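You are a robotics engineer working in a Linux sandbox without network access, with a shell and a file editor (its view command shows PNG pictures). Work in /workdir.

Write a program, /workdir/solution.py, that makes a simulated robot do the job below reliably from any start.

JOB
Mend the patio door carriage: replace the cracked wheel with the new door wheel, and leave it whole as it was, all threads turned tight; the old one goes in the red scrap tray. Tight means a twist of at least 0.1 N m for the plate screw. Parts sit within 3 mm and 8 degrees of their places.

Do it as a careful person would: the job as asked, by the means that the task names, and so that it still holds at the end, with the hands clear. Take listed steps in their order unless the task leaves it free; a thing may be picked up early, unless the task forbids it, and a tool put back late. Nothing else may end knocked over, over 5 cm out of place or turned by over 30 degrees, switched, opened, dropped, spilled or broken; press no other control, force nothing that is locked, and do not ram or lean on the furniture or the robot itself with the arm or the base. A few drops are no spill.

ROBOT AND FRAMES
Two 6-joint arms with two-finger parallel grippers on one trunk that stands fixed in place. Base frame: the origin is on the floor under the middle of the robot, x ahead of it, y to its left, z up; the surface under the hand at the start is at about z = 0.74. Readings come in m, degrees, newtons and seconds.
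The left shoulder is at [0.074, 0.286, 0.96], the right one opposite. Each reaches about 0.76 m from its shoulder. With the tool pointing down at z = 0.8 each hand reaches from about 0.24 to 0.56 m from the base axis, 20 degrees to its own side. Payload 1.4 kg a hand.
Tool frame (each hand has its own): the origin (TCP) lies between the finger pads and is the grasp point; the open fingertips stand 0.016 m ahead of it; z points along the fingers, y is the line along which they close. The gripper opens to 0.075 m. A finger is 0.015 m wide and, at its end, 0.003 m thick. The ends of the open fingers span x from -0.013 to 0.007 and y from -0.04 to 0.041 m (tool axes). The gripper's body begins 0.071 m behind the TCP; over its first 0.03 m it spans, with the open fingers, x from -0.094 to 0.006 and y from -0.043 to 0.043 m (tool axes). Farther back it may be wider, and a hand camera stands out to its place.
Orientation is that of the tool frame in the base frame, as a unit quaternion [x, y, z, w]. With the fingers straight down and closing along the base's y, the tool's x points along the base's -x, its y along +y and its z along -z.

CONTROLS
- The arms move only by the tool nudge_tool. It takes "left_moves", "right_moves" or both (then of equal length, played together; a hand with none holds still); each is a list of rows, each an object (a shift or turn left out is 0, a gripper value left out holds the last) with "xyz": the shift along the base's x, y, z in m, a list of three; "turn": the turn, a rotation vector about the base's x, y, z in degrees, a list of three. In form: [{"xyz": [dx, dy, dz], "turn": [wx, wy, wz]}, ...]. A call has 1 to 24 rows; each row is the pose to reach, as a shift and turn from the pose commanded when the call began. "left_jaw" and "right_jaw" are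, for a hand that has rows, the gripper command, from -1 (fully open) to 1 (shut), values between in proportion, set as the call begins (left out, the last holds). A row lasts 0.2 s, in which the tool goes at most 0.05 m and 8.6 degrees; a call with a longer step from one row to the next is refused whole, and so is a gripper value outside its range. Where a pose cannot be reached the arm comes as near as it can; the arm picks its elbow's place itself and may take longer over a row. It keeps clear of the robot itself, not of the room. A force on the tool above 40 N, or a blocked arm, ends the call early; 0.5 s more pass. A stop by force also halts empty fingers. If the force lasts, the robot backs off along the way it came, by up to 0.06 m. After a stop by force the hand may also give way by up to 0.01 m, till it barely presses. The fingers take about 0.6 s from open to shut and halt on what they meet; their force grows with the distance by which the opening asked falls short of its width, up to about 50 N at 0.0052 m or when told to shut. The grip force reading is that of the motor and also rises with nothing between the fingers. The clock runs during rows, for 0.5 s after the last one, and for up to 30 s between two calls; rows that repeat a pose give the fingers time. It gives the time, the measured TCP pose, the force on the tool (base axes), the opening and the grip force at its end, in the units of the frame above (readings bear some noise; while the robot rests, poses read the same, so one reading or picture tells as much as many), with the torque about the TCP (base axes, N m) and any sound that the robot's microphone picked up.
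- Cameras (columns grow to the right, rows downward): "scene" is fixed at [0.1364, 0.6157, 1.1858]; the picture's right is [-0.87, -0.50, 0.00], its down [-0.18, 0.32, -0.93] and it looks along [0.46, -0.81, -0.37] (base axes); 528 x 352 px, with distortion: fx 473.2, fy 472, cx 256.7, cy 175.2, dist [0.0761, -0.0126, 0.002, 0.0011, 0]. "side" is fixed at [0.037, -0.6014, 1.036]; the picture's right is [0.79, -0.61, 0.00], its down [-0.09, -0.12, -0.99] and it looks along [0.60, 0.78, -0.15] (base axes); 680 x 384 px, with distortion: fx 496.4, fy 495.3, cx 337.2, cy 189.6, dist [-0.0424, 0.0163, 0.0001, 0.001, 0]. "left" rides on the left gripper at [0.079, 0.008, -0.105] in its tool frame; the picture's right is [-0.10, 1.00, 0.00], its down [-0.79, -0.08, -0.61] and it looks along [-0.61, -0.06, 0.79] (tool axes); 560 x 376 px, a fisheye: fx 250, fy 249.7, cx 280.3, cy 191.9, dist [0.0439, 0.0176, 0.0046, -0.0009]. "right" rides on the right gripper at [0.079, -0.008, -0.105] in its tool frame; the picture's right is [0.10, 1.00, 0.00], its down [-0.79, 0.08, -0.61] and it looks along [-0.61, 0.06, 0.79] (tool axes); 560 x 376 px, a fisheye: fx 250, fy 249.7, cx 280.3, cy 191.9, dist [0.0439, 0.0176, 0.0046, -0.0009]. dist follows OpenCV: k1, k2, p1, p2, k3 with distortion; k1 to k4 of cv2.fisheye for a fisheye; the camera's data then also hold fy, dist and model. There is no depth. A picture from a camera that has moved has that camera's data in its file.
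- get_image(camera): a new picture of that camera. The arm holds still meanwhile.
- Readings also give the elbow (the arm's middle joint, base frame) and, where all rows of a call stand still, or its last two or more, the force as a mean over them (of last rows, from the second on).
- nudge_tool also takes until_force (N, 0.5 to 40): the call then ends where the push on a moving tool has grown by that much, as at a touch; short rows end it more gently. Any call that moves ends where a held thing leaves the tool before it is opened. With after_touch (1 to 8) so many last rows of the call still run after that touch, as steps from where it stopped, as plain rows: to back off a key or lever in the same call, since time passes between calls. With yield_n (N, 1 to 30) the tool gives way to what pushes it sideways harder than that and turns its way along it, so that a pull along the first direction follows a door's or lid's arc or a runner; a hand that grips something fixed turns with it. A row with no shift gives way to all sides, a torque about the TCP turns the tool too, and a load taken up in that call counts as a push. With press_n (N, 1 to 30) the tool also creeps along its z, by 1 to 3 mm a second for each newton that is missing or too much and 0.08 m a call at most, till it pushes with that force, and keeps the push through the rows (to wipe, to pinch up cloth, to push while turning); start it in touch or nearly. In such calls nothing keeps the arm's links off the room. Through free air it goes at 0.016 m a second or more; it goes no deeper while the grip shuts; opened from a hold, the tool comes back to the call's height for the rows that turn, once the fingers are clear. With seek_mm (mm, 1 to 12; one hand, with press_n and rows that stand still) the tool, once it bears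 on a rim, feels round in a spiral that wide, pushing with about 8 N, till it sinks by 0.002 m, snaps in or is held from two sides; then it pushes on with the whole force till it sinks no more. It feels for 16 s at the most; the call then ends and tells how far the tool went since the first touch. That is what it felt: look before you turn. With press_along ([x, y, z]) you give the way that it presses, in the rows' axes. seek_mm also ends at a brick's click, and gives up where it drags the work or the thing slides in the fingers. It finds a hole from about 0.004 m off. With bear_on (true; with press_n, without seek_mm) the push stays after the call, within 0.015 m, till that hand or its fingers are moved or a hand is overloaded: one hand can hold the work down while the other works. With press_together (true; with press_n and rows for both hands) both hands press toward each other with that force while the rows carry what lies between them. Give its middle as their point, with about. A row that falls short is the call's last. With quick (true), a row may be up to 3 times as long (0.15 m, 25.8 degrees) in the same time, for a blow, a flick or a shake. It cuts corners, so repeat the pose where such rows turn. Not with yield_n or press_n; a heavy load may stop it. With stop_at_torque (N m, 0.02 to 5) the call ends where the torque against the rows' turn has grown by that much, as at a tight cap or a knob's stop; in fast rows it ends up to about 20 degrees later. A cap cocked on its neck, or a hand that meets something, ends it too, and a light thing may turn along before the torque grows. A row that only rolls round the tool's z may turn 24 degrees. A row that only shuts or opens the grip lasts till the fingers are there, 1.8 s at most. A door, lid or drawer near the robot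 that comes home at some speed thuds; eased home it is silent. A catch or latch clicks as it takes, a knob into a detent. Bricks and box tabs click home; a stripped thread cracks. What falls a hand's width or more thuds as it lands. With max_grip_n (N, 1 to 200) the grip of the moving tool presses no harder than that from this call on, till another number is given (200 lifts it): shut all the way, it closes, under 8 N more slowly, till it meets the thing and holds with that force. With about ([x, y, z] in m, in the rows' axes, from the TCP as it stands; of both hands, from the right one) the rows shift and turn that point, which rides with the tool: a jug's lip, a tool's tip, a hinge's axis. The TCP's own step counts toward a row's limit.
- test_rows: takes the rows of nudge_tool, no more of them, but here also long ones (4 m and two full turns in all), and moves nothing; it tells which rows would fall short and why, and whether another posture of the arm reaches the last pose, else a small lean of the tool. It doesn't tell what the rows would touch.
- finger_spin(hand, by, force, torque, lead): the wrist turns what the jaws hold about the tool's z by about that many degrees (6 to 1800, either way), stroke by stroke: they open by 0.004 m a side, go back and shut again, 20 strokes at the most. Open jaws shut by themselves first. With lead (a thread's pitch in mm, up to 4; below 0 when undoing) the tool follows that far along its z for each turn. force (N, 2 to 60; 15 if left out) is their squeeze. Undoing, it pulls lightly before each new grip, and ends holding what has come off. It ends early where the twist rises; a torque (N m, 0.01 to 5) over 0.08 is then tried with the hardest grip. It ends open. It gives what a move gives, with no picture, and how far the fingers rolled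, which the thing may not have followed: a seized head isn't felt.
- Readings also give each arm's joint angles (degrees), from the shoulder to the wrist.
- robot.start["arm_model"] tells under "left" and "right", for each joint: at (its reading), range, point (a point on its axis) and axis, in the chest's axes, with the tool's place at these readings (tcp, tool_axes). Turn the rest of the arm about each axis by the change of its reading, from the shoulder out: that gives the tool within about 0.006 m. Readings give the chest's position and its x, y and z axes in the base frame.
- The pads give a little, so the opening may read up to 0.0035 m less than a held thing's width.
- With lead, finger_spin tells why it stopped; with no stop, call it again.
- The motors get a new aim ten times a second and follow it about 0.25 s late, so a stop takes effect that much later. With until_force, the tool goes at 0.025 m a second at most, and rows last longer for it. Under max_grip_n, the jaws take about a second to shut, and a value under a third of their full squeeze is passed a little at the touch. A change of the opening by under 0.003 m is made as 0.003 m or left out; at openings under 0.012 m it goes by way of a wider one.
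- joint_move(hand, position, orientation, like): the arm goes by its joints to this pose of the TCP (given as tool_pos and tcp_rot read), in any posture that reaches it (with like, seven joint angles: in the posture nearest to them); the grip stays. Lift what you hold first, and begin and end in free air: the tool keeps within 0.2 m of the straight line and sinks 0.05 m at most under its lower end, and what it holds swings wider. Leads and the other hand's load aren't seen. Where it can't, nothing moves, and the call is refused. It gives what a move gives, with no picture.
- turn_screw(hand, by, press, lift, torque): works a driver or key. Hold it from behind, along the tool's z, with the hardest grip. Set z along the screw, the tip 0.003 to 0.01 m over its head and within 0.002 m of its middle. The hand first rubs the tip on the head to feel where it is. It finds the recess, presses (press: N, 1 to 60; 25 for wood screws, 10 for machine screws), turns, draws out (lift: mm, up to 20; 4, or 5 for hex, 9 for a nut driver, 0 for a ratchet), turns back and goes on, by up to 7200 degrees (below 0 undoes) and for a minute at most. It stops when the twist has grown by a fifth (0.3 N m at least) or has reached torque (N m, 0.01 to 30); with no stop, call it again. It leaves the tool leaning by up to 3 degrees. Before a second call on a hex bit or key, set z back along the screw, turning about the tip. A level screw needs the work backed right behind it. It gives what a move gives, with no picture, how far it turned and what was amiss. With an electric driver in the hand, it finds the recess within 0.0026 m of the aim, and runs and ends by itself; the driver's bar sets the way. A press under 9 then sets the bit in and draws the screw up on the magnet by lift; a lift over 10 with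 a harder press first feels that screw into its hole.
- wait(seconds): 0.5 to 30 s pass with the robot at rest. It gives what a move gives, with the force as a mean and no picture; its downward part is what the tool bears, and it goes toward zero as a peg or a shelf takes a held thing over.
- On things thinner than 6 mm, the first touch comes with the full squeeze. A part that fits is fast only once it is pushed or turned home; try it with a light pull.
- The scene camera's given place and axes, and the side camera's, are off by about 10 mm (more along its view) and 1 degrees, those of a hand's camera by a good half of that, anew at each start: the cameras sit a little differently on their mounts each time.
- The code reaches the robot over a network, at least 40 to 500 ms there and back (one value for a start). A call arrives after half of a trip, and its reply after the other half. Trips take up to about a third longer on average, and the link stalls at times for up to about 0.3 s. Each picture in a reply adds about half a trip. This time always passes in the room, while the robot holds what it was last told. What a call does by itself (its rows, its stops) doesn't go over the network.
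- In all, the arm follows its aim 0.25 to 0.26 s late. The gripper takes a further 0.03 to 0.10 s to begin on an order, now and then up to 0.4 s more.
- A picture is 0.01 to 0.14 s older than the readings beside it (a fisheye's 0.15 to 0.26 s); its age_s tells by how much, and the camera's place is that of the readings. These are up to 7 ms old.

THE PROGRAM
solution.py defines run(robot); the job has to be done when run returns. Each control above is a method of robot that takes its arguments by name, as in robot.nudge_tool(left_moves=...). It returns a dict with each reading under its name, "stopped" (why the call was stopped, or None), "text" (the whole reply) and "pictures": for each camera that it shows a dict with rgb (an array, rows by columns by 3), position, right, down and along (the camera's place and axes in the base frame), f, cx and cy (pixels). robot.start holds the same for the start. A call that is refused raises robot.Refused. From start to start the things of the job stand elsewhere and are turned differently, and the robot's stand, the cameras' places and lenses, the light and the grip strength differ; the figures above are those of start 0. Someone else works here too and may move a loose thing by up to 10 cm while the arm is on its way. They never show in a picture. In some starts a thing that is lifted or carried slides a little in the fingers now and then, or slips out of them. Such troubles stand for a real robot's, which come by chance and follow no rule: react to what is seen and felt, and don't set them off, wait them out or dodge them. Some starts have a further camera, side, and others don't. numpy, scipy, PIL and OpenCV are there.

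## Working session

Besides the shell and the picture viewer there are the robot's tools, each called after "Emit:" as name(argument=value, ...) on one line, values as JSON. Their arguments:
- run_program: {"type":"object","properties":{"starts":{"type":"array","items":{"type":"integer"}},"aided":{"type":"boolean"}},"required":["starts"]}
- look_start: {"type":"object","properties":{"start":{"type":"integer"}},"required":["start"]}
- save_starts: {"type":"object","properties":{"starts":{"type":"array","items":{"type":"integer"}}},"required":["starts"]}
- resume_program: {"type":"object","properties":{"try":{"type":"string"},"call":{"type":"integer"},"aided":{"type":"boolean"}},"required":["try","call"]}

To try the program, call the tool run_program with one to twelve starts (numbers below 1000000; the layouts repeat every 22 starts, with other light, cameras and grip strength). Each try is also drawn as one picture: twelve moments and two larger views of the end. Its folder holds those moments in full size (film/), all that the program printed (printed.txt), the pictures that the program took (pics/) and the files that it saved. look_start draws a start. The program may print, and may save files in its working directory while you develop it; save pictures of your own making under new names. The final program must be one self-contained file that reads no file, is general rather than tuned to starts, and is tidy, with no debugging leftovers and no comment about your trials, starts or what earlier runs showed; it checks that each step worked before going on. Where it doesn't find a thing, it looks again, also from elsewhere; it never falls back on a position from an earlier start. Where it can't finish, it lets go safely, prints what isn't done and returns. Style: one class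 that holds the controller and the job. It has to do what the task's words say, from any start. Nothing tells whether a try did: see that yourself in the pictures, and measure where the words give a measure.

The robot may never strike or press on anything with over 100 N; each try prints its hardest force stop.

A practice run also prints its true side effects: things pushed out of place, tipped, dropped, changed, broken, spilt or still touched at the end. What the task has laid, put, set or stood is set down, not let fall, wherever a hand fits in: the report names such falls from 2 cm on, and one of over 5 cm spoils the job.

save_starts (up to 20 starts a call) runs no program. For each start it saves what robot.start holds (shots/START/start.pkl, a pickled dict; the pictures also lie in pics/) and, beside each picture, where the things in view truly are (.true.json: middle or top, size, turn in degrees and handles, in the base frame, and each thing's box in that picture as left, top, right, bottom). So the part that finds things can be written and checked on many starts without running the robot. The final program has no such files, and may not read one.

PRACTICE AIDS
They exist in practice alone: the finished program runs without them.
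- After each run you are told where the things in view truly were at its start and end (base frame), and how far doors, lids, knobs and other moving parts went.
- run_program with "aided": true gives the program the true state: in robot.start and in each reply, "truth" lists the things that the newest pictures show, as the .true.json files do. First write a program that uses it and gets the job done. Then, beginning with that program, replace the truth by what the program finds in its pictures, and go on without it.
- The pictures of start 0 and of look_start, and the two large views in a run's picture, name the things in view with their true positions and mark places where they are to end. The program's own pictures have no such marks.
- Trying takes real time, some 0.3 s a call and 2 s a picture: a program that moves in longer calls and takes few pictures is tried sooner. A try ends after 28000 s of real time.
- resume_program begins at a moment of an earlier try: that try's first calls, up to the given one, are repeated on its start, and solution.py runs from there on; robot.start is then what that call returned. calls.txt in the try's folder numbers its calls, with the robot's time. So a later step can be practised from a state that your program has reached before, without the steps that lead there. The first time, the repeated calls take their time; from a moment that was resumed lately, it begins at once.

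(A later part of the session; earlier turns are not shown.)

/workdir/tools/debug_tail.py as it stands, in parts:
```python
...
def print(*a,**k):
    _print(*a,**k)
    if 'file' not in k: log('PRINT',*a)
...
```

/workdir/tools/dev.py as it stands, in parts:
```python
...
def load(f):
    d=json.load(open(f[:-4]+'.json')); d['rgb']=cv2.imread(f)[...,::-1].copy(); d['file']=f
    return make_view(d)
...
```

```bash
cd /workdir; sed -n 1,290p src/e_control.py
```

```text
# ---------------------------------------------------------------- the controller and the job

HANDS = {"left": 1, "right": -1}
OPEN = 0.075
STIFFNESS = np.array([80.0, 80, 80, 10, 10, 10])
SWINGS = np.linspace(1, 0, 11) * (-1) ** np.arange(11)
WIGGLE = np.array([0.6, 0.7, -1.0, 1.2, 1.2, 1.5]) * DEG
# What is learnt about each arm: joint zeros, shift and turn of its foot, sag per joint, the camera's seat
# on the gripper, and a passing rest that fades as the arm moves on.
ZEROS, FOOT, SAG, SEAT, REST = slice(0, 6), slice(6, 12), slice(12, 16), slice(16, 22), slice(22, 28)
REST_DOUBT = spread(0.8, 0.2)
FIRST_DOUBT = np.diag(np.concatenate([
    (np.array([1.2, 1.2, 1.2, 2.5, 2.5, 3.5]) * DEG) ** 2, np.diag(spread((35, 35, 12), (0.8, 0.8, 3))),
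    (np.array([0.12, 0.15, 0.5, 0.5]) * DEG) ** 2, np.diag(spread(5, 0.4)), np.diag(REST_DOUBT)]))
# High poses from which the bench is searched: x, y to the hand's own side, z, yaw to the other side, and pitch.
LOOKOUTS = [(0.36, 0.13, 1.04, 0, 26), (0.36, 0.0, 1.03, 15, 26), (0.35, 0.32, 1.04, 15, 22),
            (0.3, 0.15, 0.99, 0, 8), (0.3, 0.0, 0.99, 45, 14), (0.3, 0.33, 1.0, -20, 8),
            (0.45, 0.12, 1.02, 5, 29), (0.42, 0.0, 1.0, 25, 30), (0.42, 0.34, 1.04, -10, 28)]
# Close poses from which the carriage is inspected: place in its frame, yaw and pitch.
CLOSE_LOOKS = [((-0.05, -0.02, 0.12), 40, 10), ((-0.06, -0.02, 0.13), -10, 35)]
# Ways to hold a thing, as hand and pitch, the best first: for fitting a part, for merely moving it,
# for standing a fallen driver up, and for merely moving that.
FINE_WAYS = [("right", pitch) for pitch in (10, 16, 22, 28)]
ALL_WAYS = [(hand, pitch) for pitch in (14, 24, 32, 35, 38, 41, 44, 50, 56) for hand in ("right", "left")]
RIGHTING_WAYS = [("right", pitch) for pitch in (54, 48, 60, 66)]
LYING_WAYS = [(hand, pitch) for pitch in (90, -90, 105, 75, -75, 120, -120, 60, -60, 130, 138, 144, 150)
              for hand in ("right", "left")]
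# The room wanted round the hand beyond a cushion, from ample to scant. Plans are made without the last.
MARGINS = (5 * MM, 1 * MM, -2 * MM, -5 * MM)
# Where a part that doesn't drop over its pin is tried in turn.
SEARCH = np.array([(0, 0), (-1.5, 0), (1.5, 0), (0, -1.8), (0, 1.8), (-3, 0), (-2, -2), (-2, 2), (2, 2), (2, -2)]) * MM
UNDO, TIGHTEN = 1, -1
NOWHERE = standing((2, 0, 0))


def pinch(name, pitch):
    """The tool's pose in a thing's frame, at a pitch in degrees: low on both sides of a part, or on the driver's handle.

    A pitch below 0 takes the handle with the hand rolled over.
    """
    if name == "driver":
        return hand_pose((-0.006, 0, 0.164), np.pi * (pitch < 0), pitch * DEG)
    tips = (-0.005 * np.cos(2 * pitch * DEG), 0, KINDS[name]["tips"] * (2 if pitch > 30 and "wheel" in name else 1))
    return hand_pose(tips, 0, pitch * DEG) @ pose((-0.0055, 0, -0.016))


def bar_pinch(way, back):
    """The tool's pose, in the driver's frame, with one finger on the bar's end and the other on the handle."""
    slant = pose(rotvec=(0, 0, way * 18 * DEG))
    return hand_pose((0, 0.008, 0.1042), -90 * DEG, 100 * DEG) @ slant @ pose((0, 0, -back))


class Trouble(Exception):
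    """A step went wrong; another go may mend it. lost names a thing that has to be found anew."""

    def __init__(self, what, lost=None):
        super().__init__(what)
        self.lost = lost


class Unfinished(Exception):
    """A step could not be done."""


class CarriageMender:
    def __init__(self, robot):
        self.robot = robot
        self.arms = {hand: make_arm(robot.start, hand) for hand in HANDS}
        self.state, self.angles, self.things = {}, {}, {}
        self.note(robot.start)
        self.sent = {hand: self.reading(hand) for hand in HANDS}
        self.bias = {hand: np.zeros(6) for hand in HANDS}
        self.load = {hand: 0.0 for hand in HANDS}
        self.mount = {hand: inv(self.arms[hand]["tool"]) @ make_view(robot.start["pictures"][hand])["read"]
                      for hand in HANDS}
        self.learnt = {hand: np.zeros(len(FIRST_DOUBT)) for hand in HANDS}
        self.doubt = {hand: FIRST_DOUBT.copy() for hand in HANDS}
        self.last_angles = {hand: self.arms[hand]["home"] for hand in HANDS}
        self.bare = np.zeros(bench_grid(0, 0.01).shape[:2], bool)
        self.used_spots, self.pin, self.bar = [], None, None
        self.screw_rise, self.screw_order = [0.0, 0.0], [0, 1]

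    # ------------------------------------------------------------ where the hands truly are

    def reading(self, hand):
        return pose(self.state[hand + "_tool_pos"], Rotation.from_quat(self.state[hand + "_tcp_rot"]).as_rotvec())

    def width(self, hand):
        return self.state[hand + "_width"]

    def true_tool(self, hand, angles, learnt=None):
        """The tool's true pose at these joint readings."""
        learnt = self.learnt[hand] if learnt is None else learnt
        arm = self.arms[hand]
        tool, jacobian, points = forward(arm, angles)
        weights = ((2, points[1:3].mean(0), 1.4), (3, points[2:4].mean(0), 1.0), (4, points[3], 0.4),
                   (6, apply(tool, (-0.04, 0, -0.12)), 1.0), (6, tool[:3, 3], self.load[hand] / 9.8))
        torques = np.zeros(6)
        for count, centre, mass in weights:
            lever = centre - points[:count]
            torques[:count] += 9.8 * mass * (lever[:, 0] * jacobian[4, :count] - lever[:, 1] * jacobian[3, :count])
        bent = angles + learnt[ZEROS]
        bent[1:5] += learnt[SAG] * (torques[1:5] - (9, 4.5, 0, 0))
        return moved(twist(learnt[FOOT], arm["points"][0]) @ forward(arm, bent)[0], learnt[REST])

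    def seat(self, hand, learnt=None):
        """The camera's true pose in the tool's frame."""
        return moved(self.mount[hand], (self.learnt[hand] if learnt is None else learnt)[SEAT])

    def tool(self, hand):
        return self.true_tool(hand, self.angles[hand])

    def posture(self, hand, goal):
        """The joint readings at which the tool truly stands at the goal, or as near as it can."""
        wanted, angles = goal, None
        for _ in range(5):
            angles = solve(self.arms[hand], wanted, angles)
            wanted = moved(forward(self.arms[hand], angles)[0], gap(goal, self.true_tool(hand, angles)))
        return angles

    def room(self, hand, *goals):
        """The least room that the joints have left at these poses, in degrees; below 0 if one is out of reach."""
        postures = [self.posture(hand, goal) for goal in goals]
        return min(joint_room(self.arms[hand], angles) - norm(gap(goal, self.true_tool(hand, angles))) / MM
                   for goal, angles in zip(goals, postures))

    def bearing(self, hand, at):
        """The direction in which a place lies from the hand's shoulder."""
        away = at[:3, 3] - self.arms[hand]["points"][0]
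        return np.arctan2(away[1], away[0])

    def too_far(self, hand, goal):
        return self.posture(hand, goal)[2] < BENT + 2 * DEG

    def learn(self, hand, slopes, expected, step, doubt):
        """Takes in a measured twist that depends, by these slopes, on what is learnt."""
        gain = self.doubt[hand] @ slopes.T @ np.linalg.inv(expected)
        self.learnt[hand] = self.learnt[hand] + gain @ step
        self.doubt[hand] = self.doubt[hand] - gain @ (expected - doubt) @ gain.T

    # ------------------------------------------------------------ where the things are
    # A thing's pose "at" is given in the frame of what carries it, "by": a hand, another thing, or None.

    def add(self, name, at, by=None):
        self.things[name] = dict(KINDS[name], at=at, by=by, way=None)

    def frame(self, by):
        return np.eye(4) if by is None else self.tool(by) if by in HANDS else self.where(by)

    def where(self, name):
        return self.frame(self.things[name]["by"]) @ self.things[name]["at"]

    def put(self, name, at, by):
        """Notes that a thing stands at this pose of the base frame, and what carries it."""
        self.things[name].update(at=inv(self.frame(by)) @ at, by=by)

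    def held(self, hand):
        return next((name for name, thing in self.things.items() if thing["by"] == hand), None)

    def family(self, name):
        """A thing and all that rides on it."""
        return [name] + [each for child, thing in self.things.items() if thing["by"] == name
                         for each in self.family(child)]

    def whole_shape(self, name):
        back = inv(self.where(name))
        return [piece for each in self.family(name) for piece in placed(self.things[each]["shape"], back @ self.where(each))]

    # ------------------------------------------------------------ seeing

    def snap(self, hand):
        """A view from the hand's camera at rest, posed by what is learnt so far."""
        for _ in range(3):
            view = make_view(self.robot.get_image(camera=hand)["pictures"][hand])
            read = view["read"] @ inv(self.mount[hand])
            if norm(gap(read, self.reading(hand))[:3]) < 2.5 * MM:
                break
            self.pause(0.5)
        self.angles[hand] = solve(self.arms[hand], read, self.angles[hand], 0)
        view["hand"], view["angles"] = hand, self.angles[hand]
        view["grippers"] = [(gripper_solids(round(self.width(each) / MM)), inv(self.tool(hand)) @ self.tool(each),
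                             (1.5 if each == hand else 10) * MM) for each in HANDS]
        keep = np.exp(-norm(view["angles"] - self.last_angles[hand]) / (40 * DEG) - 0.05)
        fade = np.ones(len(FIRST_DOUBT))
        fade[REST] = keep
        self.learnt[hand] = self.learnt[hand] * fade
        self.doubt[hand] = self.doubt[hand] * np.outer(fade, fade)
        self.doubt[hand][REST, REST] += (1 - keep ** 2) * REST_DOUBT
        self.last_angles[hand] = view["angles"]
        self.pose_view(view)
        log_view(self, view)
        return view

    def pose_view(self, view, but=None):
        """Sets the view's pose, and lets the grippers and all known things, but one and its riders, screen it."""
        view["tool"] = self.true_tool(view["hand"], view["angles"])
        view["pose"] = view["tool"] @ self.seat(view["hand"])
        view["screens"] = [(shape, view["tool"] @ at, margin) for shape, at, margin in view["grippers"]]
        view["screens"] += [(thing["shape"], self.where(name), -0.25 * MM) for name, thing in self.things.items()
                            if name not in (self.family(but) if but else ())]

    def view_slopes(self, view, pivot):
        """How a thing seems to move in the view, as a twist about the pivot, with what is learnt."""
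        hand, slopes, here = view["hand"], [], pose(pivot)
        for nudge in 1e-6 * np.eye(len(FIRST_DOUBT)):
            learnt = self.learnt[hand] + nudge
            camera = self.true_tool(hand, view["angles"], learnt) @ self.seat(hand, learnt)
            slopes.append(gap(camera @ inv(view["pose"]) @ here, here) / -1e-6)
        return np.array(slopes).T

    def find_seat(self, view, hand):
        """Learns how the camera sits on its gripper from the outline of the fingers."""
        own = dict(view, pose=self.seat(hand), screens=[])
        slopes = -np.eye(len(FIRST_DOUBT))[SEAT]
        expected = slopes @ self.doubt[hand] @ slopes.T
        found = search([own], finger_outline(self.width(hand)), np.eye(4), expected, own["pose"][:3, 3], 4000, 8)
        log("seat", hand, round(found["share"], 2), fmt(found["step"]))
        if found["share"] > 0.55:
            self.learn(hand, slopes, expected, found["step"], found["doubt"])
        return found["share"] > 0.55

    def sight(self, view, name, own_doubt=None, near=None, share=0.42):
        """Finds a thing where it is thought to be, or near another pose, and tells whether it is there.

        What the thing's own doubt doesn't account for corrects the view and what is learnt about the arm.
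        """
        hand, at, shape = view["hand"], self.where(name), self.whole_shape(name)
        self.pose_view(view, name)
        pivot = at[:3, 3]
        slopes = self.view_slopes(view, pivot)
        own_doubt = np.zeros((6, 6)) if own_doubt is None else own_doubt
        expected = slopes @ self.doubt[hand] @ slopes.T + own_doubt
        found = fit([view], shape, at, expected, pivot, None if near is None else gap(near, at), (3, 2.5, 2, 1.5, 1.5))
        if near is None and (found["share"] < 0.6 or np.trace(expected[:3, :3]) > (3 * MM) ** 2):
            found = max(found, search([view], shape, at, expected * 2, pivot), key=lambda each: each["share"])
        good = found["share"] > share and found["count"] > (15 if own_doubt.any() else 40)
        log("sight", hand, name, round(found["share"], 2), int(found["count"]), fmt(found["step"]), round(found["surprise"], 1))
        if good:
            if found["step"] @ np.linalg.solve(expected, found["step"]) > 30 and not own_doubt.any():
                jump = np.linalg.solve(slopes[:, REST], found["step"])
                self.doubt[hand][REST, REST] += np.outer(jump, jump) + REST_DOUBT
                expected = slopes @ self.doubt[hand] @ slopes.T
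            found = fit([view], shape, at, expected / 3, pivot, found["step"], (1.5, 1.5))
            self.learn(hand, slopes, expected, found["step"], found["doubt"] * 3)
            self.put(name, moved(at, own_doubt @ np.linalg.solve(expected, found["step"])), self.things[name]["by"])
        self.pose_view(view)
        return good

    def refine(self, views, name, doubt, pivot=None, widen=(1,)):
        """Finds a thing in views whose poses are trusted, and tells whether it is there."""
        at, shape, best = self.where(name), self.whole_shape(name), None
        for view in views:
            self.pose_view(view, name)
        for factor in widen:
            found = search(views, shape, at, doubt * factor ** 2, pivot, 500 * factor)
            best = found if best is None or found["share"] > best["share"] + 0.08 else best
            if best["share"] > 0.65:
                break
        good = best["share"] > 0.42 and best["count"] > 15
        log("refine", name, len(views), round(best["share"], 2), int(best["count"]), fmt(best["step"]), factor)
        if good:
            self.put(name, best["at"], self.things[name]["by"])
        return good

    def look(self, hand):
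        """A view that is set right by the carriage, as far as it shows that."""
        view = self.snap(hand)
        if self.edges_shown(view, "stand") > 90:
            self.sight(view, "stand")
        return view

    def edges_shown(self, view, name):
        """How many of a thing's edge points the view ought to show."""
        self.pose_view(view, name)
        return len(visible_edges(view, self.whole_shape(name), self.where(name))[0])

    def find_body(self, view):
        """The carriage has a little play in its stand."""
        self.pose_view(view, "body")
        found = fit([view], self.whole_shape("body"), self.where("body"), spread((0.5, 0.5, 0.01), (0.01, 0.01, 0.2)),
                    reaches=(2, 1.5, 1.5))
        log("body", round(found["share"], 2), int(found["count"]), fmt(gap(found["at"], self.where("stand"))))
        if found["share"] > 0.42 and found["count"] > 40 and norm(gap(found["at"], self.where("stand"))[:3]) < 2.5 * MM:
            self.put("body", found["at"], "stand")
        self.pose_view(view)

    def find_held(self, view):
        """Finds how a thing sits in the hand whose camera took the view: it can slide and turn between the pads."""
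```

```bash
cd /workdir; sed -n 290,560p src/e_control.py
```

```text
        """Finds how a thing sits in the hand whose camera took the view: it can slide and turn between the pads."""
        name = self.held(view["hand"])
        self.pose_view(view)
        axes = np.kron(np.eye(2), view["tool"][:3, :3])
        doubt = axes @ spread((1.2, 0.5, 1.0), (0.3, 1.0, 0.4)) @ axes.T
        return self.refine([view], name, doubt, view["tool"][:3, 3], (1, 5))

    def screws_aside(self, view):
        """How far, on average, the screws that hang in the held plate are off the middles of their holes."""
        self.pose_view(view, "plate")
        holes = [self.where("plate") @ pose((*xy, PLATE_THICK)) for xy in SCREWS]
        fits = [search([view], HEAD, hole, spread((1, 0.5, 0.01), 0.01)) for hole in holes]
        log("heads", [(round(each["share"], 2), fmt(each["step"])[:2]) for each in fits])
        return np.mean([(inv(hole) @ found["at"])[:2, 3] * (found["share"] > 0.5) for hole, found in zip(holes, fits)], 0)

    def spot(self, views, name):
        """Searches the views for a thing. Returns the pose at which it seems to stand, or None.

        A thing that may lie at any height has to show in all of the views at once.
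        """
        kind, shape, best, most = KINDS[name], self.whole_shape(name), None, 0.0
        for view in views:
            self.pose_view(view, name)
        for view in views:
            some = views if len(kind["levels"]) > 1 else [view]
            places = [guess for level in kind["levels"] for guess in guesses(view, kind, level)]
            for guess, lie in product(places, kind["lies"]):
                found = search(some, shape, guess @ lie, kind["rough"], guess[:3, 3])
                whole = sum(len(visible_edges(dict(each, screens=[]), shape, found["at"])[0]) for each in some)
                merit = found["share"] * np.sqrt(found["count"] / max(1, whole)) * found["count"] / (found["count"] + 15)
                log("spot", name, round(found["share"], 2), int(found["count"]), round(merit, 2), found["at"][:3, 3], round(heading(found["at"]) / DEG))
                if found["share"] > 0.55 and merit > max(most, 0.3):
                    best, most = found["at"], merit
            if most > 0.55:
                break
        return best

    def lookouts(self, hand):
        """Goes from one look-out to the next."""
        self.make_way(hand)
        for x, y, z, yaw, pitch in LOOKOUTS:
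            self.travel(hand, hand_pose((x, y * HANDS[hand], z), -yaw * HANDS[hand] * DEG, pitch * DEG))
            yield

    def find(self, name, hand="right", views=()):
        """Finds a thing anywhere on the bench: in the given views, or else from the look-outs."""
        looks = (self.look(hand) for _ in self.lookouts(hand))
        count = 3 if name == "driver" else 1
        for some in chain([views], iter(lambda: list(islice(looks, count)), [])):
            seems = self.spot(some, name)
            if seems is not None:
                self.put(name, seems if name == "driver" else upright(seems, BENCH), None)
                return
        raise Unfinished(f"the {name} is nowhere to be seen")

    def inspect(self):
        """Close views of the carriage from two sides."""
        self.make_way("right")
        views = []
        for xyz, yaw, pitch in CLOSE_LOOKS:
            self.travel("right", self.within_reach("right", self.where("stand") @ hand_pose(xyz, yaw * DEG, pitch * DEG)))
            views.append(self.look("right"))
        return views

    def home(self, name):
        """A part's seat in the carriage's frame."""
        return pose((*((0, 0) if name == "plate" else self.pin), SEATS[name]))

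    def find_on_carriage(self, name):
        """Tells whether a part has come to rest on its seat, or anywhere else on the carriage."""
        views, shape, seat = self.inspect(), KINDS[name]["shape"], self.where("body") @ self.home(name)
        for view in views:
            self.pose_view(view, name)
        twins = [self.where(each) for each, thing in self.things.items() if each != name and thing["shape"] is shape]
        fits = [search(views, shape, seat, spread(1.5, 1.5))]
        fits += [search(views, shape, guess, spread((8, 8, 12), (9, 9, 6)))
                 for view in views for guess in guesses(view, KINDS[name], 0.025)]
        log("on carriage", [(round(each["share"], 2), int(each["count"]), fmt(gap(each["at"], seat))) for each in fits])
        fits = [each for each in fits if each["share"] > (0.45 if norm(gap(each["at"], seat)[:3]) < 2 * MM else 0.56)
                and each["count"] > 20 and all(norm(gap(each["at"], twin)[:3]) > 0.008 for twin in twins)]
        if not fits:
            return False
        at = max(fits, key=lambda each: each["share"] * np.sqrt(each["count"]))["at"]
        if norm(gap(at, seat)[:3]) < 2 * MM:
            self.put(name, seat, "body")
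        else:
            self.put(name, at, "stand" if at[2, 3] > BENCH + 0.006 else None)
        return True

    def find_in_block(self):
        """Tells whether the driver has dropped back into its hole."""
        self.travel("right", self.in_block(back=0.13) @ self.driver_grip())
        handle = apply(self.in_block(), [(0, 0, z) for z in np.linspace(0.12, 0.21, 10)])
        there = colours(self.look("right"), handle)["deep blue"].mean() > 0.25
        if there:
            self.put("driver", self.in_block(), "block")
        return there

    def find_again(self, name):
        """Finds a thing that was moved or has fallen, beginning with where it may have got caught."""
        below = np.array([(*self.where(name)[:2, 3], BENCH)])
        near = {each: distance(below, KINDS[each]["shape"], self.where(each))[0] < 0.06 for each in ("stand", "block")}
        self.put(name, NOWHERE, None)
        if name == "driver":
            self.note_bar(None)
        if not (name in SEATS and near["stand"] and self.find_on_carriage(name)
                or name == "driver" and near["block"] and self.find_in_block()):
            self.find(name, "left" if self.held("left") else "right")

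    # ------------------------------------------------------------ moving

    def note(self, reply):
        """Takes in a reply. The joint readings tell a tool's turn better than its own reading does."""
        self.state = reply
        for hand, arm in self.arms.items():
            angles = np.radians(reply[hand + "_joint angles"])[arm["used"]]
            tool, jacobian, _ = forward(arm, angles)
            error = gap(self.reading(hand), tool) * (1, 1, 1, 0.25, 0.25, 0.25)
            self.angles[hand] = angles + np.linalg.solve(jacobian.T @ jacobian + 1e-6 * np.eye(6), jacobian.T @ error)

    def pause(self, seconds):
        self.note(self.robot.wait(seconds=seconds))

    def command(self, hand, angles):
        """The pose to ask for so that the soft joints come to these angles under their load."""
        give = forward(self.arms[hand], angles)[1][2] / STIFFNESS
        return forward(self.arms[hand], angles + self.bias[hand] + self.load[hand] * give)[0]

    def play(self, hand, poses, **options):
        """Sends poses, one a row, and leaves out those just out of reach. Returns why the arm stopped early, or None."""
        skip = 0
        while poses:
            steps = [gap(each, self.sent[hand]) for each in poses[:24]]
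            if norm(steps[0][:3]) > 0.05 or norm(steps[0][3:]) > 8.5 * DEG:
                return "out of reach"
            rows = [{"xyz": step[:3].tolist(), "turn": np.degrees(step[3:]).tolist()} for step in steps]
            self.note(self.robot.nudge_tool(**{hand + "_moves": rows}, **options))
            short = re.search(r"out of reach.*?row (\d+)", self.state["text"])
            self.sent[hand] = self.command(hand, self.angles[hand]) if short else poses[len(rows) - 1]
            poses = poses[max(int(short[1]), 1) + skip if short else len(rows):]
            skip = 2 * skip + 1 if short else 0
            log_play(self, hand, rows, options)
            if self.state["stopped"]:
                self.sent = {each: self.reading(each) for each in HANDS}
                return self.state["stopped"]
        return None

    def move(self, hand, *goals, stride=0.035, load=None, wiggle=0.0):
        """Takes the tool along straight lines through true poses, and returns the joint angles that it aimed at.

        load is the weight that the hand is to bear from now on; below 0 it presses down. A wiggle shakes every
        joint less and less at the end, so that friction leaves none of them off its aim.
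        """
        self.load[hand] = self.load[hand] if load is None else load
        rows = [self.sent[hand]]
        for goal in goals:
            angles = self.posture(hand, goal)
            start, step = rows[-1], gap(self.command(hand, angles), rows[-1])
            count = int(np.ceil(1.3 * max(norm(step[:3]) / stride, norm(step[3:]) / (6 * DEG), 1e-6)))
            parts = np.arange(1, count + 1) / count
            rows += [moved(start, step * part) for part in parts - 0.3 * np.sin(2 * np.pi * parts) / (2 * np.pi)]
        rows += [self.command(hand, angles + wiggle * WIGGLE * part) for part in SWINGS] if wiggle else []
        stopped = self.play(hand, rows[1:] + rows[-1:])
        name = self.held(hand)
        if name and self.width(hand) < KINDS[name]["width"] - 8 * MM:
            self.release(hand, None)
            raise Trouble(f"the {name} slipped out of the fingers", name)
        if stopped:
            raise Trouble(f"the arm stopped early: {stopped}")
        return angles

    def settle(self, hand, *goals, wiggle=0.8):
        """Moves in free air and comes to rest as exactly as it can."""
        angles = self.move(hand, *goals, wiggle=wiggle)
        there = self.command(hand, self.angles[hand])
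        if norm(gap(there, self.sent[hand])[:3]) > 0.014:
            self.sent[hand] = there
        else:
            self.bias[hand] = self.bias[hand] + 0.5 * (angles - self.angles[hand]).clip(-2 * DEG, 2 * DEG)

    def align(self, hand, goal, point=(0, 0, 0), within=0.7 * MM):
        """Settles the tool till a point of it is, seen from above, where the goal has it. Tells whether it had to move."""
        for count in range(7):
            miss = norm((apply(self.tool(hand), point) - apply(goal, point)) * (1, 1, 0.4))
            log("   align", np.round((apply(self.tool(hand), point) - apply(goal, point)) / MM, 1))
            if miss < within + max(0, count - 3) * 0.8 * MM:
                return count > 0
            self.settle(hand, goal)
        raise Trouble("the hand doesn't get to its place")

    def sink(self, hand, goal, stride=0.006, point=(0, 0, 0)):
        """Goes down to a goal without shaking, and makes up for what friction holds a point of the tool back."""
        aim, offset = goal, pose(point)
        for _ in range(3):
            self.move(hand, aim, stride=stride)
            lag = gap(goal @ offset, self.tool(hand) @ offset)
            log("   sink", fmt(lag))
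            if lag[2] > -MM or norm(gap(aim @ offset, goal @ offset)[:3]) > 6 * MM:
                break
            aim = moved(aim @ offset, 0.7 * lag) @ inv(offset)
        return aim

    def clearance(self, hand, goal, width, but=None):
        """How far the hand, its forearm and its load would stay from the bench and all things but one."""
        points, wants = gripper_points(round(width / MM))
        wrist = apply(goal, (-0.044, 0, -0.24))
        forearm = wrist + np.arange(0, 0.25, 0.03)[:, None] * unit(self.arms[hand]["points"][1] - wrist)
        points, wants = np.vstack([apply(goal, points), forearm]), np.append(wants, np.full(len(forearm), 0.05))
        name = self.held(hand)
        if name and name != but:
            load = apply(goal @ self.things[name]["at"], outer_points(self.things[name]["shape"]))
            points, wants = np.vstack([points, load]), np.append(wants, np.zeros(len(load)))
        gaps = [distance(points, thing["shape"], self.where(each)) for each, thing in self.things.items()
                if each not in (name, but)]
        return (np.min(gaps + [points[:, 2] - BENCH], 0) - wants).min()

    def within_reach(self, hand, goal):
        """The goal, drawn toward the shoulder if the arm is too short for it."""
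        inward = unit((self.arms[hand]["points"][0] - goal[:3, 3]) * (1, 1, 0))
        for _ in range(12):
            if not self.too_far(hand, goal):
                break
            goal = pose(0.008 * inward) @ goal
        return goal

    def crossing(self, hand, start, goal):
        """Poses from one to another: just these two if the joints allow a straight line, else as the joints take it."""
        step = gap(goal, start)
        if norm(step[3:]) < 20 * DEG or self.room(hand, *(moved(start, step * part) for part in (0.25, 0.5, 0.75))) > 0:
            return [start, goal]
        postures = np.linspace(self.posture(hand, start), self.posture(hand, goal), 5)
        return [start] + [self.true_tool(hand, angles) for angles in postures[1:-1]] + [goal]

    def travel(self, hand, goal, exactly=False):
        """Goes up, across and down to the goal, as low as what is in the way allows."""
        here, routes = self.tool(hand), []
        for lift in (0, 0.02, 0.04, 0.07, 0.1, 0.14, 0.19, 0.25):
            top = min(max(here[2, 3], goal[2, 3]) + lift, 1.1)
            route = self.crossing(hand, *(self.within_reach(hand, raised(end, top - end[2, 3])) for end in (here, goal)))
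            least = min(self.clearance(hand, moved(a, gap(b, a) * part), self.width(hand)) for a, b in zip(route, route[1:])
                        for part in np.linspace(0, 1, 3 + int(norm(gap(b, a)[:3]) / 0.02)))
            routes.append((least, route + [goal]))
            if least > 0.014:
                break
        least, route = max(routes, key=lambda each: each[0])
        log("travel", hand, goal[:3, 3], "lift", lift, "least", round(least / MM), len(route))
        route = [end for end, after in zip(route, route[1:]) if min(norm(gap(end, each)) for each in (here, after)) > MM]
        (self.settle if exactly else self.move)(hand, *route, goal)

    def make_way(self, hand):
        """Parks the other hand to its own side."""
        other = next(each for each in HANDS if each != hand)
        rest = hand_pose((0.29, 0.34 * HANDS[other], 1.03), -15 * DEG * HANDS[other], 15 * DEG)
        if norm(gap(rest, self.tool(other))[:3]) > 0.06:
            self.travel(other, rest)

    def grip(self, hand, width, force=200):
        """Sets the jaws to an opening, or with 0 shuts them with this force. Returns the opening."""
        rows = [self.sent[hand]] * (3 if width else 7)
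        self.play(hand, rows, max_grip_n=force, **{hand + "_jaw": float(1 - 2 * min(width, OPEN) / OPEN)})
        return self.width(hand)

    def release(self, hand, by, spare=0.014):
        """Opens the hand. What it held is carried by something else from now on."""
        name = self.held(hand)
        self.put(name, self.where(name), by)
        self.things[name]["way"] = None
        self.load[hand] = 0.0
        self.grip(hand, KINDS[name]["width"] + spare)
```

```bash
cd /workdir; ls runs/067_start101 runs/067_start101/film; cat runs/067_start101/printed.txt; cat runs/067_start106/printed.txt; cat runs/067_start100/printed.txt; python3 -c "
import json
d=json.load(open('shots/0/pics/000_scene.true.json'))
print(json.dumps(d)[:3500])"; cat tools/debug_tail.py; cat tools/build.sh; cat exp/e35.py
```

```text
runs/067_start101:
calls.txt
film
film.png
pics
printed.txt
solution.py

runs/067_start101/film:
00_0s.png
01_51s.png
02_104s.png
03_151s.png
04_239s.png
05_341s.png
06_543s.png
07_753s.png
08_933s.png
09_1091s.png
10_1348s.png
11_1527s.png
Trying again: the new wheel is not where it was.
Trying again: the screw didn't go all the way.
Trying again: the screw didn't go all the way.
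Trying again: the bit missed the recess.
Trying again: the screw didn't go all the way.
Trying again: the bit missed the recess.
Trying again: the screw didn't go all the way.
Trying again: the bit missed the recess.
Trying again: the screw didn't go all the way.
Trying again: the bit missed the recess.
Trying again: the screw didn't go all the way.
Trying again: the bit missed the recess.
Trying again: the bit missed the recess.
Stopping: the bit missed the recess. Not done: tighten the plate's screws, put the driver back.
Trying again: the bit missed the recess.
Trying again: the bit missed the recess.
Trying again: the bit missed the recess.
Trying again: the bit missed the recess.
Trying again: the bit missed the recess.
Trying again: the bit missed the recess.
Trying again: the bit missed the recess.
Trying again: the bit missed the recess.
Trying again: the bit missed the recess.
Trying again: the bit missed the recess.
Trying again: the bit missed the recess.
Trying again: the bit missed the recess.
Stopping: the bit missed the recess. Not done: tighten the plate's screws, put the driver back.
Trying again: the driver slipped out of the fingers.
Stopping: the driver can't be brought within reach. Not done: tighten the plate's screws, put the driver back.
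{"time_s": 0.0, "things": [{"name": "door wheel", "centre": [0.6, -0.029, 0.748], "size": [0.044, 0.042, 0.016], "yaw": 132.0, "tilt": 0, "foot_top_z": [0.74, 0.756], "box": [188, 234, 212, 252]}, {"name": "door wheel", "centre": [0.484, -0.14, 0.764], "size": [0.044, 0.042, 0.016], "yaw": -90.0, "tilt": 0, "foot_top_z": [0.756, 0.772], "box": [275, 219, 292, 234]}, {"name": "side plate", "centre": [0.49, -0.1, 0.788], "size": [0.21, 0.046, 0.018], "yaw": -90.0, "tilt": 0, "foot_top_z": [0.779, 0.797], "box": [230, 200, 302, 253]}, {"name": "plate screw", "centre": [0.49, -0.006, 0.782], "size": [0.011, 0.011, 0.016], "yaw": -90.0, "tilt": 0, "foot_top_z": [0.774, 0.79], "box": [241, 240, 247, 245]}, {"name": "plate screw", "centre": [0.49, -0.194, 0.782], "size": [0.011, 0.011, 0.016], "yaw": -90.0, "tilt": 0, "foot_top_z": [0.774, 0.79]}, {"name": "cracked wheel", "centre": [0.484, -0.06, 0.764], "size": [0.044, 0.042, 0.016], "yaw": -90.0, "tilt": 0, "foot_top_z": [0.756, 0.772], "box": [259, 236, 274, 252]}, {"name": "red scrap tray", "top": [0.536, 0.13, 0.744], "size": [0.084, 0.108], "yaw": -34.0}, {"name": "carriage body", "centre": [0.49, -0.1, 0.767], "size": [0.21, 0.046, 0.037], "yaw": -90.0, "tilt": 0, "foot_top_z": [0.748, 0.785], "box": [230, 208, 302, 266]}, {"name": "scrap tray", "centre": [0.536, 0.13, 0.754], "size": [0.12, 0.096, 0.028], "yaw": -124.0, "tilt": 0, "foot_top_z": [0.74, 0.768], "box": [128, 261, 223, 329]}, {"name": "electric cross screwdriver", "centre": [0.6, -0.343, 0.899], "size": [0.042, 0.042, 0.134], "yaw": -94.0, "tilt": 0, "foot_top_z": [0.832, 0.966], "box": [263, 98, 287, 157]}, {"name": "way bar (green end pushed in: it drives in; red: o", "centre": [0.595, -0.343, 0.848], "moves": "slides", "axis": [-1.0, 0.07, -0.01], "now":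 0.005, "shut_open": [-0.005, 0.005], "box": [266, 146, 286, 153]}, {"name": "electric cross screwdriver shaft", "centre": [0.6, -0.344, 0.795], "moves": "turns", "axis": [-0.01, 0.0, 1.0], "pivot": [0.601, -0.344, 0.746], "now": -0.0, "shut_open": [0.0, 360.0], "box": [272, 157, 275, 165]}, {"name": "tool block", "centre": [0.601, -0.344, 0.775], "size": [0.105, 0.07, 0.07], "yaw": -94.0, "tilt": 0, "foot_top_z": [0.74, 0.81], "box": [249, 156, 297, 201]}]}


import pickle, base64, zlib, traceback, time
np.set_printoptions(precision=4,suppress=True,linewidth=200)
def fmt(g): return np.round(np.r_[g[:3]/MM,g[3:]/DEG],1).tolist()
_log=open('log.txt','w')
def log(*a): print(*a,file=_log,flush=True)
_print=print
def print(*a,**k):
    _print(*a,**k)
    if 'file' not in k: log('PRINT',*a)
class Counted:
    def __init__(s,robot,n=0): s.r=robot; s.n=n; s.start=robot.start; s.Refused=robot.Refused; s.last=robot.start; s.truth=robot.start.get('truth',[])
    def __getattr__(s,k):
        f=getattr(s.r,k)
        def g(**a):
            out=f(**a); s.n+=1; s.last=out; s.truth=out.get('truth',[])
            return out
        return g
def _state(m): 
    d={k:v for k,v in m.__dict__.items() if k not in('robot',)}
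    d['state']={k:v for k,v in d['state'].items() if k!='pictures'}
    d['things']={n:{k:v for k,v in t.items() if k in('at','by','way') or (n,k)==('driver','shape')} for n,t in d['things'].items()}
    return d
def checkpoint(m,name):
    pickle.dump((m.robot.n,_state(m)),open(f'ck_{name}.pkl','wb')); log('=== checkpoint',name,'call',m.robot.n,'clock',m.state['clock'],'cpu',round(time.process_time()))
def restore(robot):
    n,d=pickle.loads(zlib.decompress(base64.b64decode(CK)))
    m=CarriageMender.__new__(CarriageMender); m.__dict__.update(d); m.robot=Counted(robot,n)
    m.things={n:{**KINDS[n],'way':None,**t} for n,t in m.things.items()}
    m.__dict__.setdefault('bar',None); m.__dict__.setdefault('screw_order',[0,1])
    m.__dict__.setdefault('used_spots',[])
    return m
def log_view(m,view):
    log('snap',view['hand'],'v_%d'%m.robot.n)
    pickle.dump(({k:v for k,v in view.items() if k not in('edge maps','image','screens')},_state(m)),open(f'v_{m.robot.n}.pkl','wb'))
def tail(m):
    import re
    L=[l for l in m.state['text'].split('\n') if not re.match(r'(clock|left_|right_|chest |(left|right) joints allow)',l)]
    return ' '.join(L)[:200]
def log_play(m,hand,rows,options):
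    log('      play',m.robot.n,hand,len(rows),fmt(gap(m.command(hand,m.angles[hand]),m.sent[hand])),m.state[hand+'_wrist_force'],m.width(hand),m.state['stopped'] or '',options or '',tail(m))
def log_truth(m,what,*a):
    est=''
    for h in HANDS:
        n=m.held(h)
        if n: est+=f' {n}@{np.round(apply(inv(m.where("body")),m.where(n)[:3,3])/MM,1).tolist()}'
    log('>>',what,*a,est,tail(m))
    T=m.robot.truth
    b=[t for t in T if t['name']=='carriage body']
    if b: m.body_truth=np.array(b[0]['centre'][:2]+[BENCH])
    o=getattr(m,'body_truth',np.zeros(3))
    skip=('leaflet','red scrap tray')
    if T: log('      T',' | '.join(f"{t['name'][-7:] if t['name'][:3]!='way' else 'bar'} {np.round((np.array(t.get('pivot',t.get('centre')))-o)/MM).astype(int).tolist()} {t.get('tilt',t.get('now'))}" for t in T if t['name'] not in skip and 'centre' in t))
def develop(robot,first=None,last=99):
    if 'CK' in globals(): m=restore(robot); first=m.next_step if first is None else first
    else:
        m=CarriageMender(Counted(robot)); first=0
    try:
        for i,(what,*step) in list(enumerate(m.steps()))[first:last]:
            log('#####',i,what); m.attempt(*step); m.next_step=i+1; checkpoint(m,'%02d'%(i+1))
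            if i==0:
                for n in ('stand','block','tray','new wheel','leaflet'): log(n,m.where(n)[:3,3],round(heading(m.where(n))/DEG))
    except Exception as e:
        print(traceback.format_exc()[-400:] if not isinstance(e,Unfinished) else 'Unfinished: %s'%e)
        if isinstance(e,Unfinished): log('##### 99 let go'); m.let_go()
    return m
#!/bin/bash
# usage: build.sh experiment.py [checkpoint.pkl]
cd /workdir; cat src/[a-y]_*.py tools/debug_tail.py "$1" > solution.py
if [ -n "$2" ]; then python3 - "$2" >> solution.py <<'EOP'
import sys,zlib,base64,pickle
b=open(sys.argv[1],'rb').read()
print("\nCK=%r"%base64.b64encode(zlib.compress(b)))
print('resume at call',pickle.loads(b)[0],file=sys.stderr)
EOP
fi
python3 -m py_compile solution.py
def screws(m):
    o=m.body_truth
    S=sorted([np.round((np.array(t['centre'])-o)/MM).astype(int).tolist()+[t.get('tilt')] for t in m.robot.truth if t['name']=='plate screw'],key=lambda s:-s[1])
    P=[np.round((np.array(t['centre'])-o)/MM).astype(int).tolist()+[t.get('tilt')] for t in m.robot.truth if t['name']=='side plate']
    return P,S
def T(m,tag):
    log('TT',tag,m.robot.n,np.round(m.on_carriage('plate')/MM,1),*screws(m),tail(m))
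def bad(m):
    P,S=screws(m)
    return len(S)<2 or any(np.hypot(s[0]-P[0][0],abs(s[1]-P[0][1])-94)>3.2 or s[3]>10 for s in S)
HANG=0.0475
def tips(m,aside):
    return (apply(inv(m.where('body'))@m.where('plate'),[(*xy,0) for xy in SCREWS])[:,:2]+aside-SCREWS)/MM
def over_threads(m,turn):
    aim=m.seat_goal('plate',turn,HANG)
    for k in range(8):
        m.move('right',pose(APPROACH)@aim,raised(aim,0.007),aim,stride=0.004)
        view=m.look('right'); m.find_body(view); m.find_held(view); aside=m.screws_aside(view)
        goal=m.seat_goal('plate',turn,HANG,-aside); miss=gap(goal,m.tool('right'))
        T(m,'try %s %s'%(np.round(tips(m,aside),1).tolist(),fmt(miss)))
        if norm(tips(m,aside)).max()<0.5 and abs(miss[2])<1.5*MM: break
        aim=moved(aim,miss)
    return aim,aside
def run(robot):
    m=restore(robot); name='plate'; weight=2.7; rng=np.random.default_rng(SEED); n=0
    turn = heading(m.carry(name, FINE_WAYS, [m.where("body") @ m.home(name)])) - heading(m.where("body"))
    try:
        for k in range(COUNT):
            m.travel("right", m.seat_goal(name, turn, PIN_TOP + 0.022,rng.normal(size=2)*3*MM), exactly=True)
            view = m.look("right"); m.find_body(view); m.find_held(view); log_truth(m,'hover')
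            aim,aside=over_threads(m,turn)
            if FINE:
                for d in (2,4,6,8):
                    m.move('right',raised(aim,-d*MM),stride=0.004); T(m,'down %s'%np.round(tips(m,aside),1).tolist())
            m.move('right',raised(aim,PLATE_SEAT-HANG),stride=0.004,load=weight); T(m,'down %s'%np.round(tips(m,aside),1).tolist())
            if bad(m): log('SUM BAD at',k); break
            n+=screws(m)[0][0][2]<52
            m.move("right", raised(aim,0.012), stride=0.004, load=weight+1); m.load['right']=weight
            if bad(m): T(m,'SUM BAD going up'); break
    except Exception: print(traceback.format_exc()[-600:])
    log('SUM good descents',n)
APPROACH=(0.0,0.005,0.013); SEED=1; COUNT=4; FINE=True
```

View /workdir/start0/pics/000_scene.png

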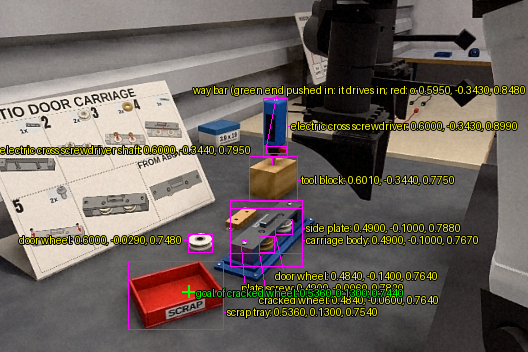

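```bash
cd /workdir; ls runs/066_start64 | head -30; grep -n -A1 -E "^>> (drawn|off the screw|eased|set in)" runs/066_start64/log.txt | head -60 | cut -c1-260; grep -h -A1 -E "^>> drawn 0 " runs/0[456]*/log.txt | grep -o "e screw \[[^]]*\] [0-9]*" | awk '{print $5}' | sort | uniq -c
```

```text
calls.txt
ck_01.pkl
ck_02.pkl
ck_03.pkl
ck_04.pkl
ck_05.pkl
ck_06.pkl
ck_07.pkl
ck_08.pkl
ck_09.pkl
ck_10.pkl
film
film.png
log.txt
pics
printed.txt
solution.py
v_100.pkl
v_109.pkl
v_11.pkl
v_110.pkl
v_117.pkl
v_121.pkl
v_122.pkl
v_124.pkl
v_125.pkl
v_127.pkl
v_128.pkl
v_13.pkl
v_137.pkl
298:>> set in  driver@[-0.9, -94.1, 46.3] 
299-      T r wheel [23, 181, 8] 0 | r wheel [-6, -40, 24] 0 | e plate [0, 0, 48] 0 | e screw [0, 94, 42] 0 | e screw [0, -94, 42] 0 | d wheel [-6, 40, 24] 0 | wdriver [0, -94, 201] 0 | bar [5, -92, 150] -0.005 | r shaft [0, -94, 48] 0.0 | ge body [0, 0, 27] 0
--
328:>> eased [-1.  -0.2  2.7] False True False  driver@[-1.0, -94.2, 50.0] 
329-      T r wheel [23, 181, 8] 0 | r wheel [-6, -40, 24] 0 | e plate [0, 0, 48] 0 | e screw [0, 94, 42] 0 | e screw [0, -94, 46] 0 | d wheel [-6, 40, 24] 0 | wdriver [0, -94, 204] 0 | bar [5, -92, 153] -0.005 | r shaft [0, -94, 51] 5216.6 | ge body [0, 0, 27
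--
332:>> drawn 0 [0.0, -0.01, 0.04] [0.7, 0.0, -3.6]  driver@[-0.5, -95.3, 55.4] 
333-      T r wheel [23, 181, 8] 0 | r wheel [-6, -40, 24] 0 | e plate [0, 0, 48] 0 | e screw [0, 94, 42] 0 | e screw [0, -94, 46] 0 | d wheel [-6, 40, 24] 0 | wdriver [1, -94, 210] 0 | bar [5, -92, 160] -0.005 | r shaft [0, -94, 57] 5216.6 | ge body [0, 0, 27
--
335:>> off the screw  driver@[-0.6, -94.7, 73.7] 
336-      T r wheel [23, 181, 8] 0 | r wheel [-6, -40, 24] 0 | e plate [0, 0, 48] 0 | e screw [0, 94, 42] 0 | e screw [0, -94, 46] 0 | d wheel [-6, 40, 24] 0 | wdriver [1, -94, 228] 0 | bar [6, -92, 178] -0.005 | r shaft [1, -94, 75] 5216.6 | ge body [0, 0, 27
--
377:>> set in  driver@[-0.2, 92.9, 46.7] 
378-      T r wheel [23, 181, 8] 0 | r wheel [-6, -40, 24] 0 | e plate [0, 0, 48] 0 | e screw [0, 94, 42] 0 | e screw [0, -94, 46] 0 | d wheel [-6, 40, 24] 0 | wdriver [0, 94, 200] 0 | bar [4, 97, 150] -0.005 | r shaft [0, 94, 47] 5229.9 | ge body [0, 0, 27] 0
--
405:>> eased [-0.5  0.4  3.1] False True False  driver@[-0.5, 94.4, 50.4] 
406-      T r wheel [23, 181, 8] 0 | r wheel [-6, -40, 24] 0 | e plate [0, 0, 48] 0 | e screw [0, 94, 46] 0 | e screw [0, -94, 46] 0 | d wheel [-6, 40, 24] 0 | wdriver [1, 94, 204] 0 | bar [5, 97, 153] -0.005 | r shaft [0, 94, 51] 10196.3 | ge body [0, 0, 27] 
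--
409:>> drawn 0 [0.05, 0.01, -0.01] [-2.8, -3.5, -5.2]  driver@[0.3, 94.7, 61.4] 
410-      T r wheel [23, 181, 8] 0 | r wheel [-6, -40, 24] 0 | e plate [0, 0, 48] 0 | e screw [-1, 94, 46] 0 | e screw [0, -94, 46] 0 | d wheel [-6, 40, 24] 0 | wdriver [1, 95, 216] 0 | bar [5, 98, 166] -0.005 | r shaft [1, 96, 63] 10196.3 | ge body [0, 0, 27]
--
412:>> off the screw  driver@[-1.2, 94.0, 75.2] 
413-      T r wheel [23, 181, 8] 0 | r wheel [-6, -40, 24] 0 | e plate [0, 0, 48] 0 | e screw [-1, 94, 46] 0 | e screw [0, -94, 46] 0 | d wheel [-6, 40, 24] 0 | wdriver [-1, 93, 230] 1 | bar [4, 96, 179] -0.005 | r shaft [0, 95, 77] 10196.3 | ge body [0, 0, 27
--
1018:>> set in  driver@[2.7, -93.3, 51.6] 
1019-      T r wheel [-6, 40, 24] 0 | r wheel [-6, -40, 24] 0 | e plate [0, 0, 48] 0 | e screw [4, 89, 49] 65 | e screw [0, -94, 46] 0 | d wheel [118, 64, 12] 0 | wdriver [3, -94, 207] 0 | bar [-2, -96, 156] 0.005 | r shaft [3, -94, 54] 10196.3 | ge body [0, 0
--
1067:>> set in  driver@[-4.9, 90.7, 44.1] 
1068-      T r wheel [-6, 40, 24] 0 | r wheel [-6, -40, 24] 0 | e plate [0, -1, 48] 0 | e screw [3, 91, 48] 49 | e screw [0, -94, 46] 0 | d wheel [118, 64, 12] 0 | wdriver [-1, 92, 199] 1 | bar [-7, 89, 148] 0.005 | r shaft [-5, 92, 46] 10196.3 | ge body [0, 0
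--
1133:>> set in  driver@[-1.2, -95.7, 50.8] 
1134-      T r wheel [-6, 40, 24] 0 | r wheel [-6, -40, 24] 0 | e plate [0, -1, 48] 0 | e screw [3, 91, 48] 49 | e screw [0, -94, 46] 0 | d wheel [118, 64, 12] 0 | wdriver [0, -95, 205] 0 | bar [-5, -97, 155] 0.005 | r shaft [-1, -95, 52] 10196.3 | ge body [0,
--
1161:>> eased [-1.1 -0.1 -1.6] True False True  driver@[-1.1, -94.1, 45.7] 
1162-      T r wheel [-6, 40, 24] 0 | r wheel [-6, -40, 24] 0 | e plate [0, -1, 48] 0 | e screw [3, 91, 48] 49 | e screw [0, -94, 42] 0 | d wheel [118, 64, 12] 0 | wdriver [0, -94, 200] 0 | bar [-4, -96, 149] 0.005 | r shaft [0, -94, 47] 8671.3 | ge body [0, 0
--
1165:>> drawn 4 [-0.02, 0.01, 0.01] [0.1, 0.1, -2.9]  driver@[-0.5, -93.7, 52.2] 
1166-      T r wheel [-6, 40, 24] 0 | r wheel [-6, -40, 24] 0 | e plate [0, -1, 48] 0 | e screw [3, 91, 48] 49 | e screw [0, -94, 42] 0 | d wheel [118, 64, 12] 0 | wdriver [1, -94, 208] 0 | bar [-4, -96, 157] 0.005 | r shaft [1, -93, 55] 8671.3 | ge body [0, 0
--
1168:>> off the screw  driver@[-0.5, -94.1, 74.5] 
1169-      T r wheel [-6, 40, 24] 0 | r wheel [-6, -40, 24] 0 | e plate [0, -1, 48] 0 | e screw [3, 91, 48] 49 | e screw [0, -94, 42] 0 | d wheel [118, 64, 12] 0 | wdriver [1, -96, 230] 0 | bar [-3, -97, 179] 0.005 | r shaft [1, -95, 77] 8671.3 | ge body [0, 0
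--
1234:>> set in  driver@[-5.4, 91.0, 45.0] 
1235-      T r wheel [-6, 40, 24] 0 | r wheel [-6, -40, 24] 0 | e plate [0, -1, 48] 0 | e screw [3, 91, 48] 47 | e screw [0, -94, 42] 0 | d wheel [118, 64, 12] 0 | wdriver [-2, 92, 199] 1 | bar [-8, 89, 148] 0.005 | r shaft [-5, 91, 46] 8671.3 | ge body [0, 0,
--
1288:>> set in  driver@[-2.8, 94.7, 43.9] 
1289-      T r wheel [-6, 40, 24] 0 | r wheel [-6, -40, 24] 0 | e plate [0, -1, 48] 0 | e screw [2, 91, 48] 37 | e screw [0, -94, 42] 0 | d wheel [118, 64, 12] 0 | wdriver [0, 95, 198] 1 | bar [-5, 92, 148] 0.005 | r shaft [-2, 95, 45] 8671.3 | ge body [0, 0, 
--
1368:>> set in  driver@[-1.9, 93.9, 43.4] 
1369-      T r wheel [-6, 40, 24] 0 | r wheel [-6, -40, 24] 0 | e plate [0, -1, 48] 0 | e screw [2, 92, 47] 32 | e screw [0, -94, 42] 0 | d wheel [118, 64, 12] 0 | wdriver [-1, 95, 198] 1 | bar [-5, 92, 148] 0.005 | r shaft [-2, 95, 45] 8671.3 | ge body [0, 0,
--
1446:>> set in  driver@[-2.0, 94.3, 44.3] 
1447-      T r wheel [-6, 40, 24] 0 | r wheel [-6, -40, 24] 0 | e plate [0, -1, 48] 0 | e screw [2, 92, 47] 34 | e screw [0, -94, 42] 0 | d wheel [118, 64, 12] 0 | wdriver [-1, 95, 198] 1 | bar [-5, 92, 148] 0.005 | r shaft [-2, 95, 45] 8671.3 | ge body [0, 0,
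--
1518:>> set in  driver@[-4.7, 91.4, 44.5] 
1519-      T r wheel [-6, 40, 24] 0 | r wheel [-6, -40, 24] 0 | e plate [0, -1, 48] 0 | e screw [2, 91, 48] 39 | e screw [0, -94, 42] 0 | d wheel [118, 64, 12] 0 | wdriver [-2, 92, 199] 1 | bar [-6, 89, 148] 0.005 | r shaft [-4, 91, 46] 8671.3 | ge body [0, 0,
--
1586:>> set in  driver@[-6.4, 89.7, 44.5] 
1587-      T r wheel [-6, 40, 24] 0 | r wheel [-6, -40, 24] 0 | e plate [0, -1, 48] 0 | e screw [2, 91, 48] 43 | e screw [0, -94, 42] 0 | d wheel [118, 64, 12] 0 | wdriver [-3, 91, 199] 1 | bar [-8, 88, 148] 0.005 | r shaft [-6, 90, 46] 8671.3 | ge body [0, 0,
--
     22 42]
     66 46]
```

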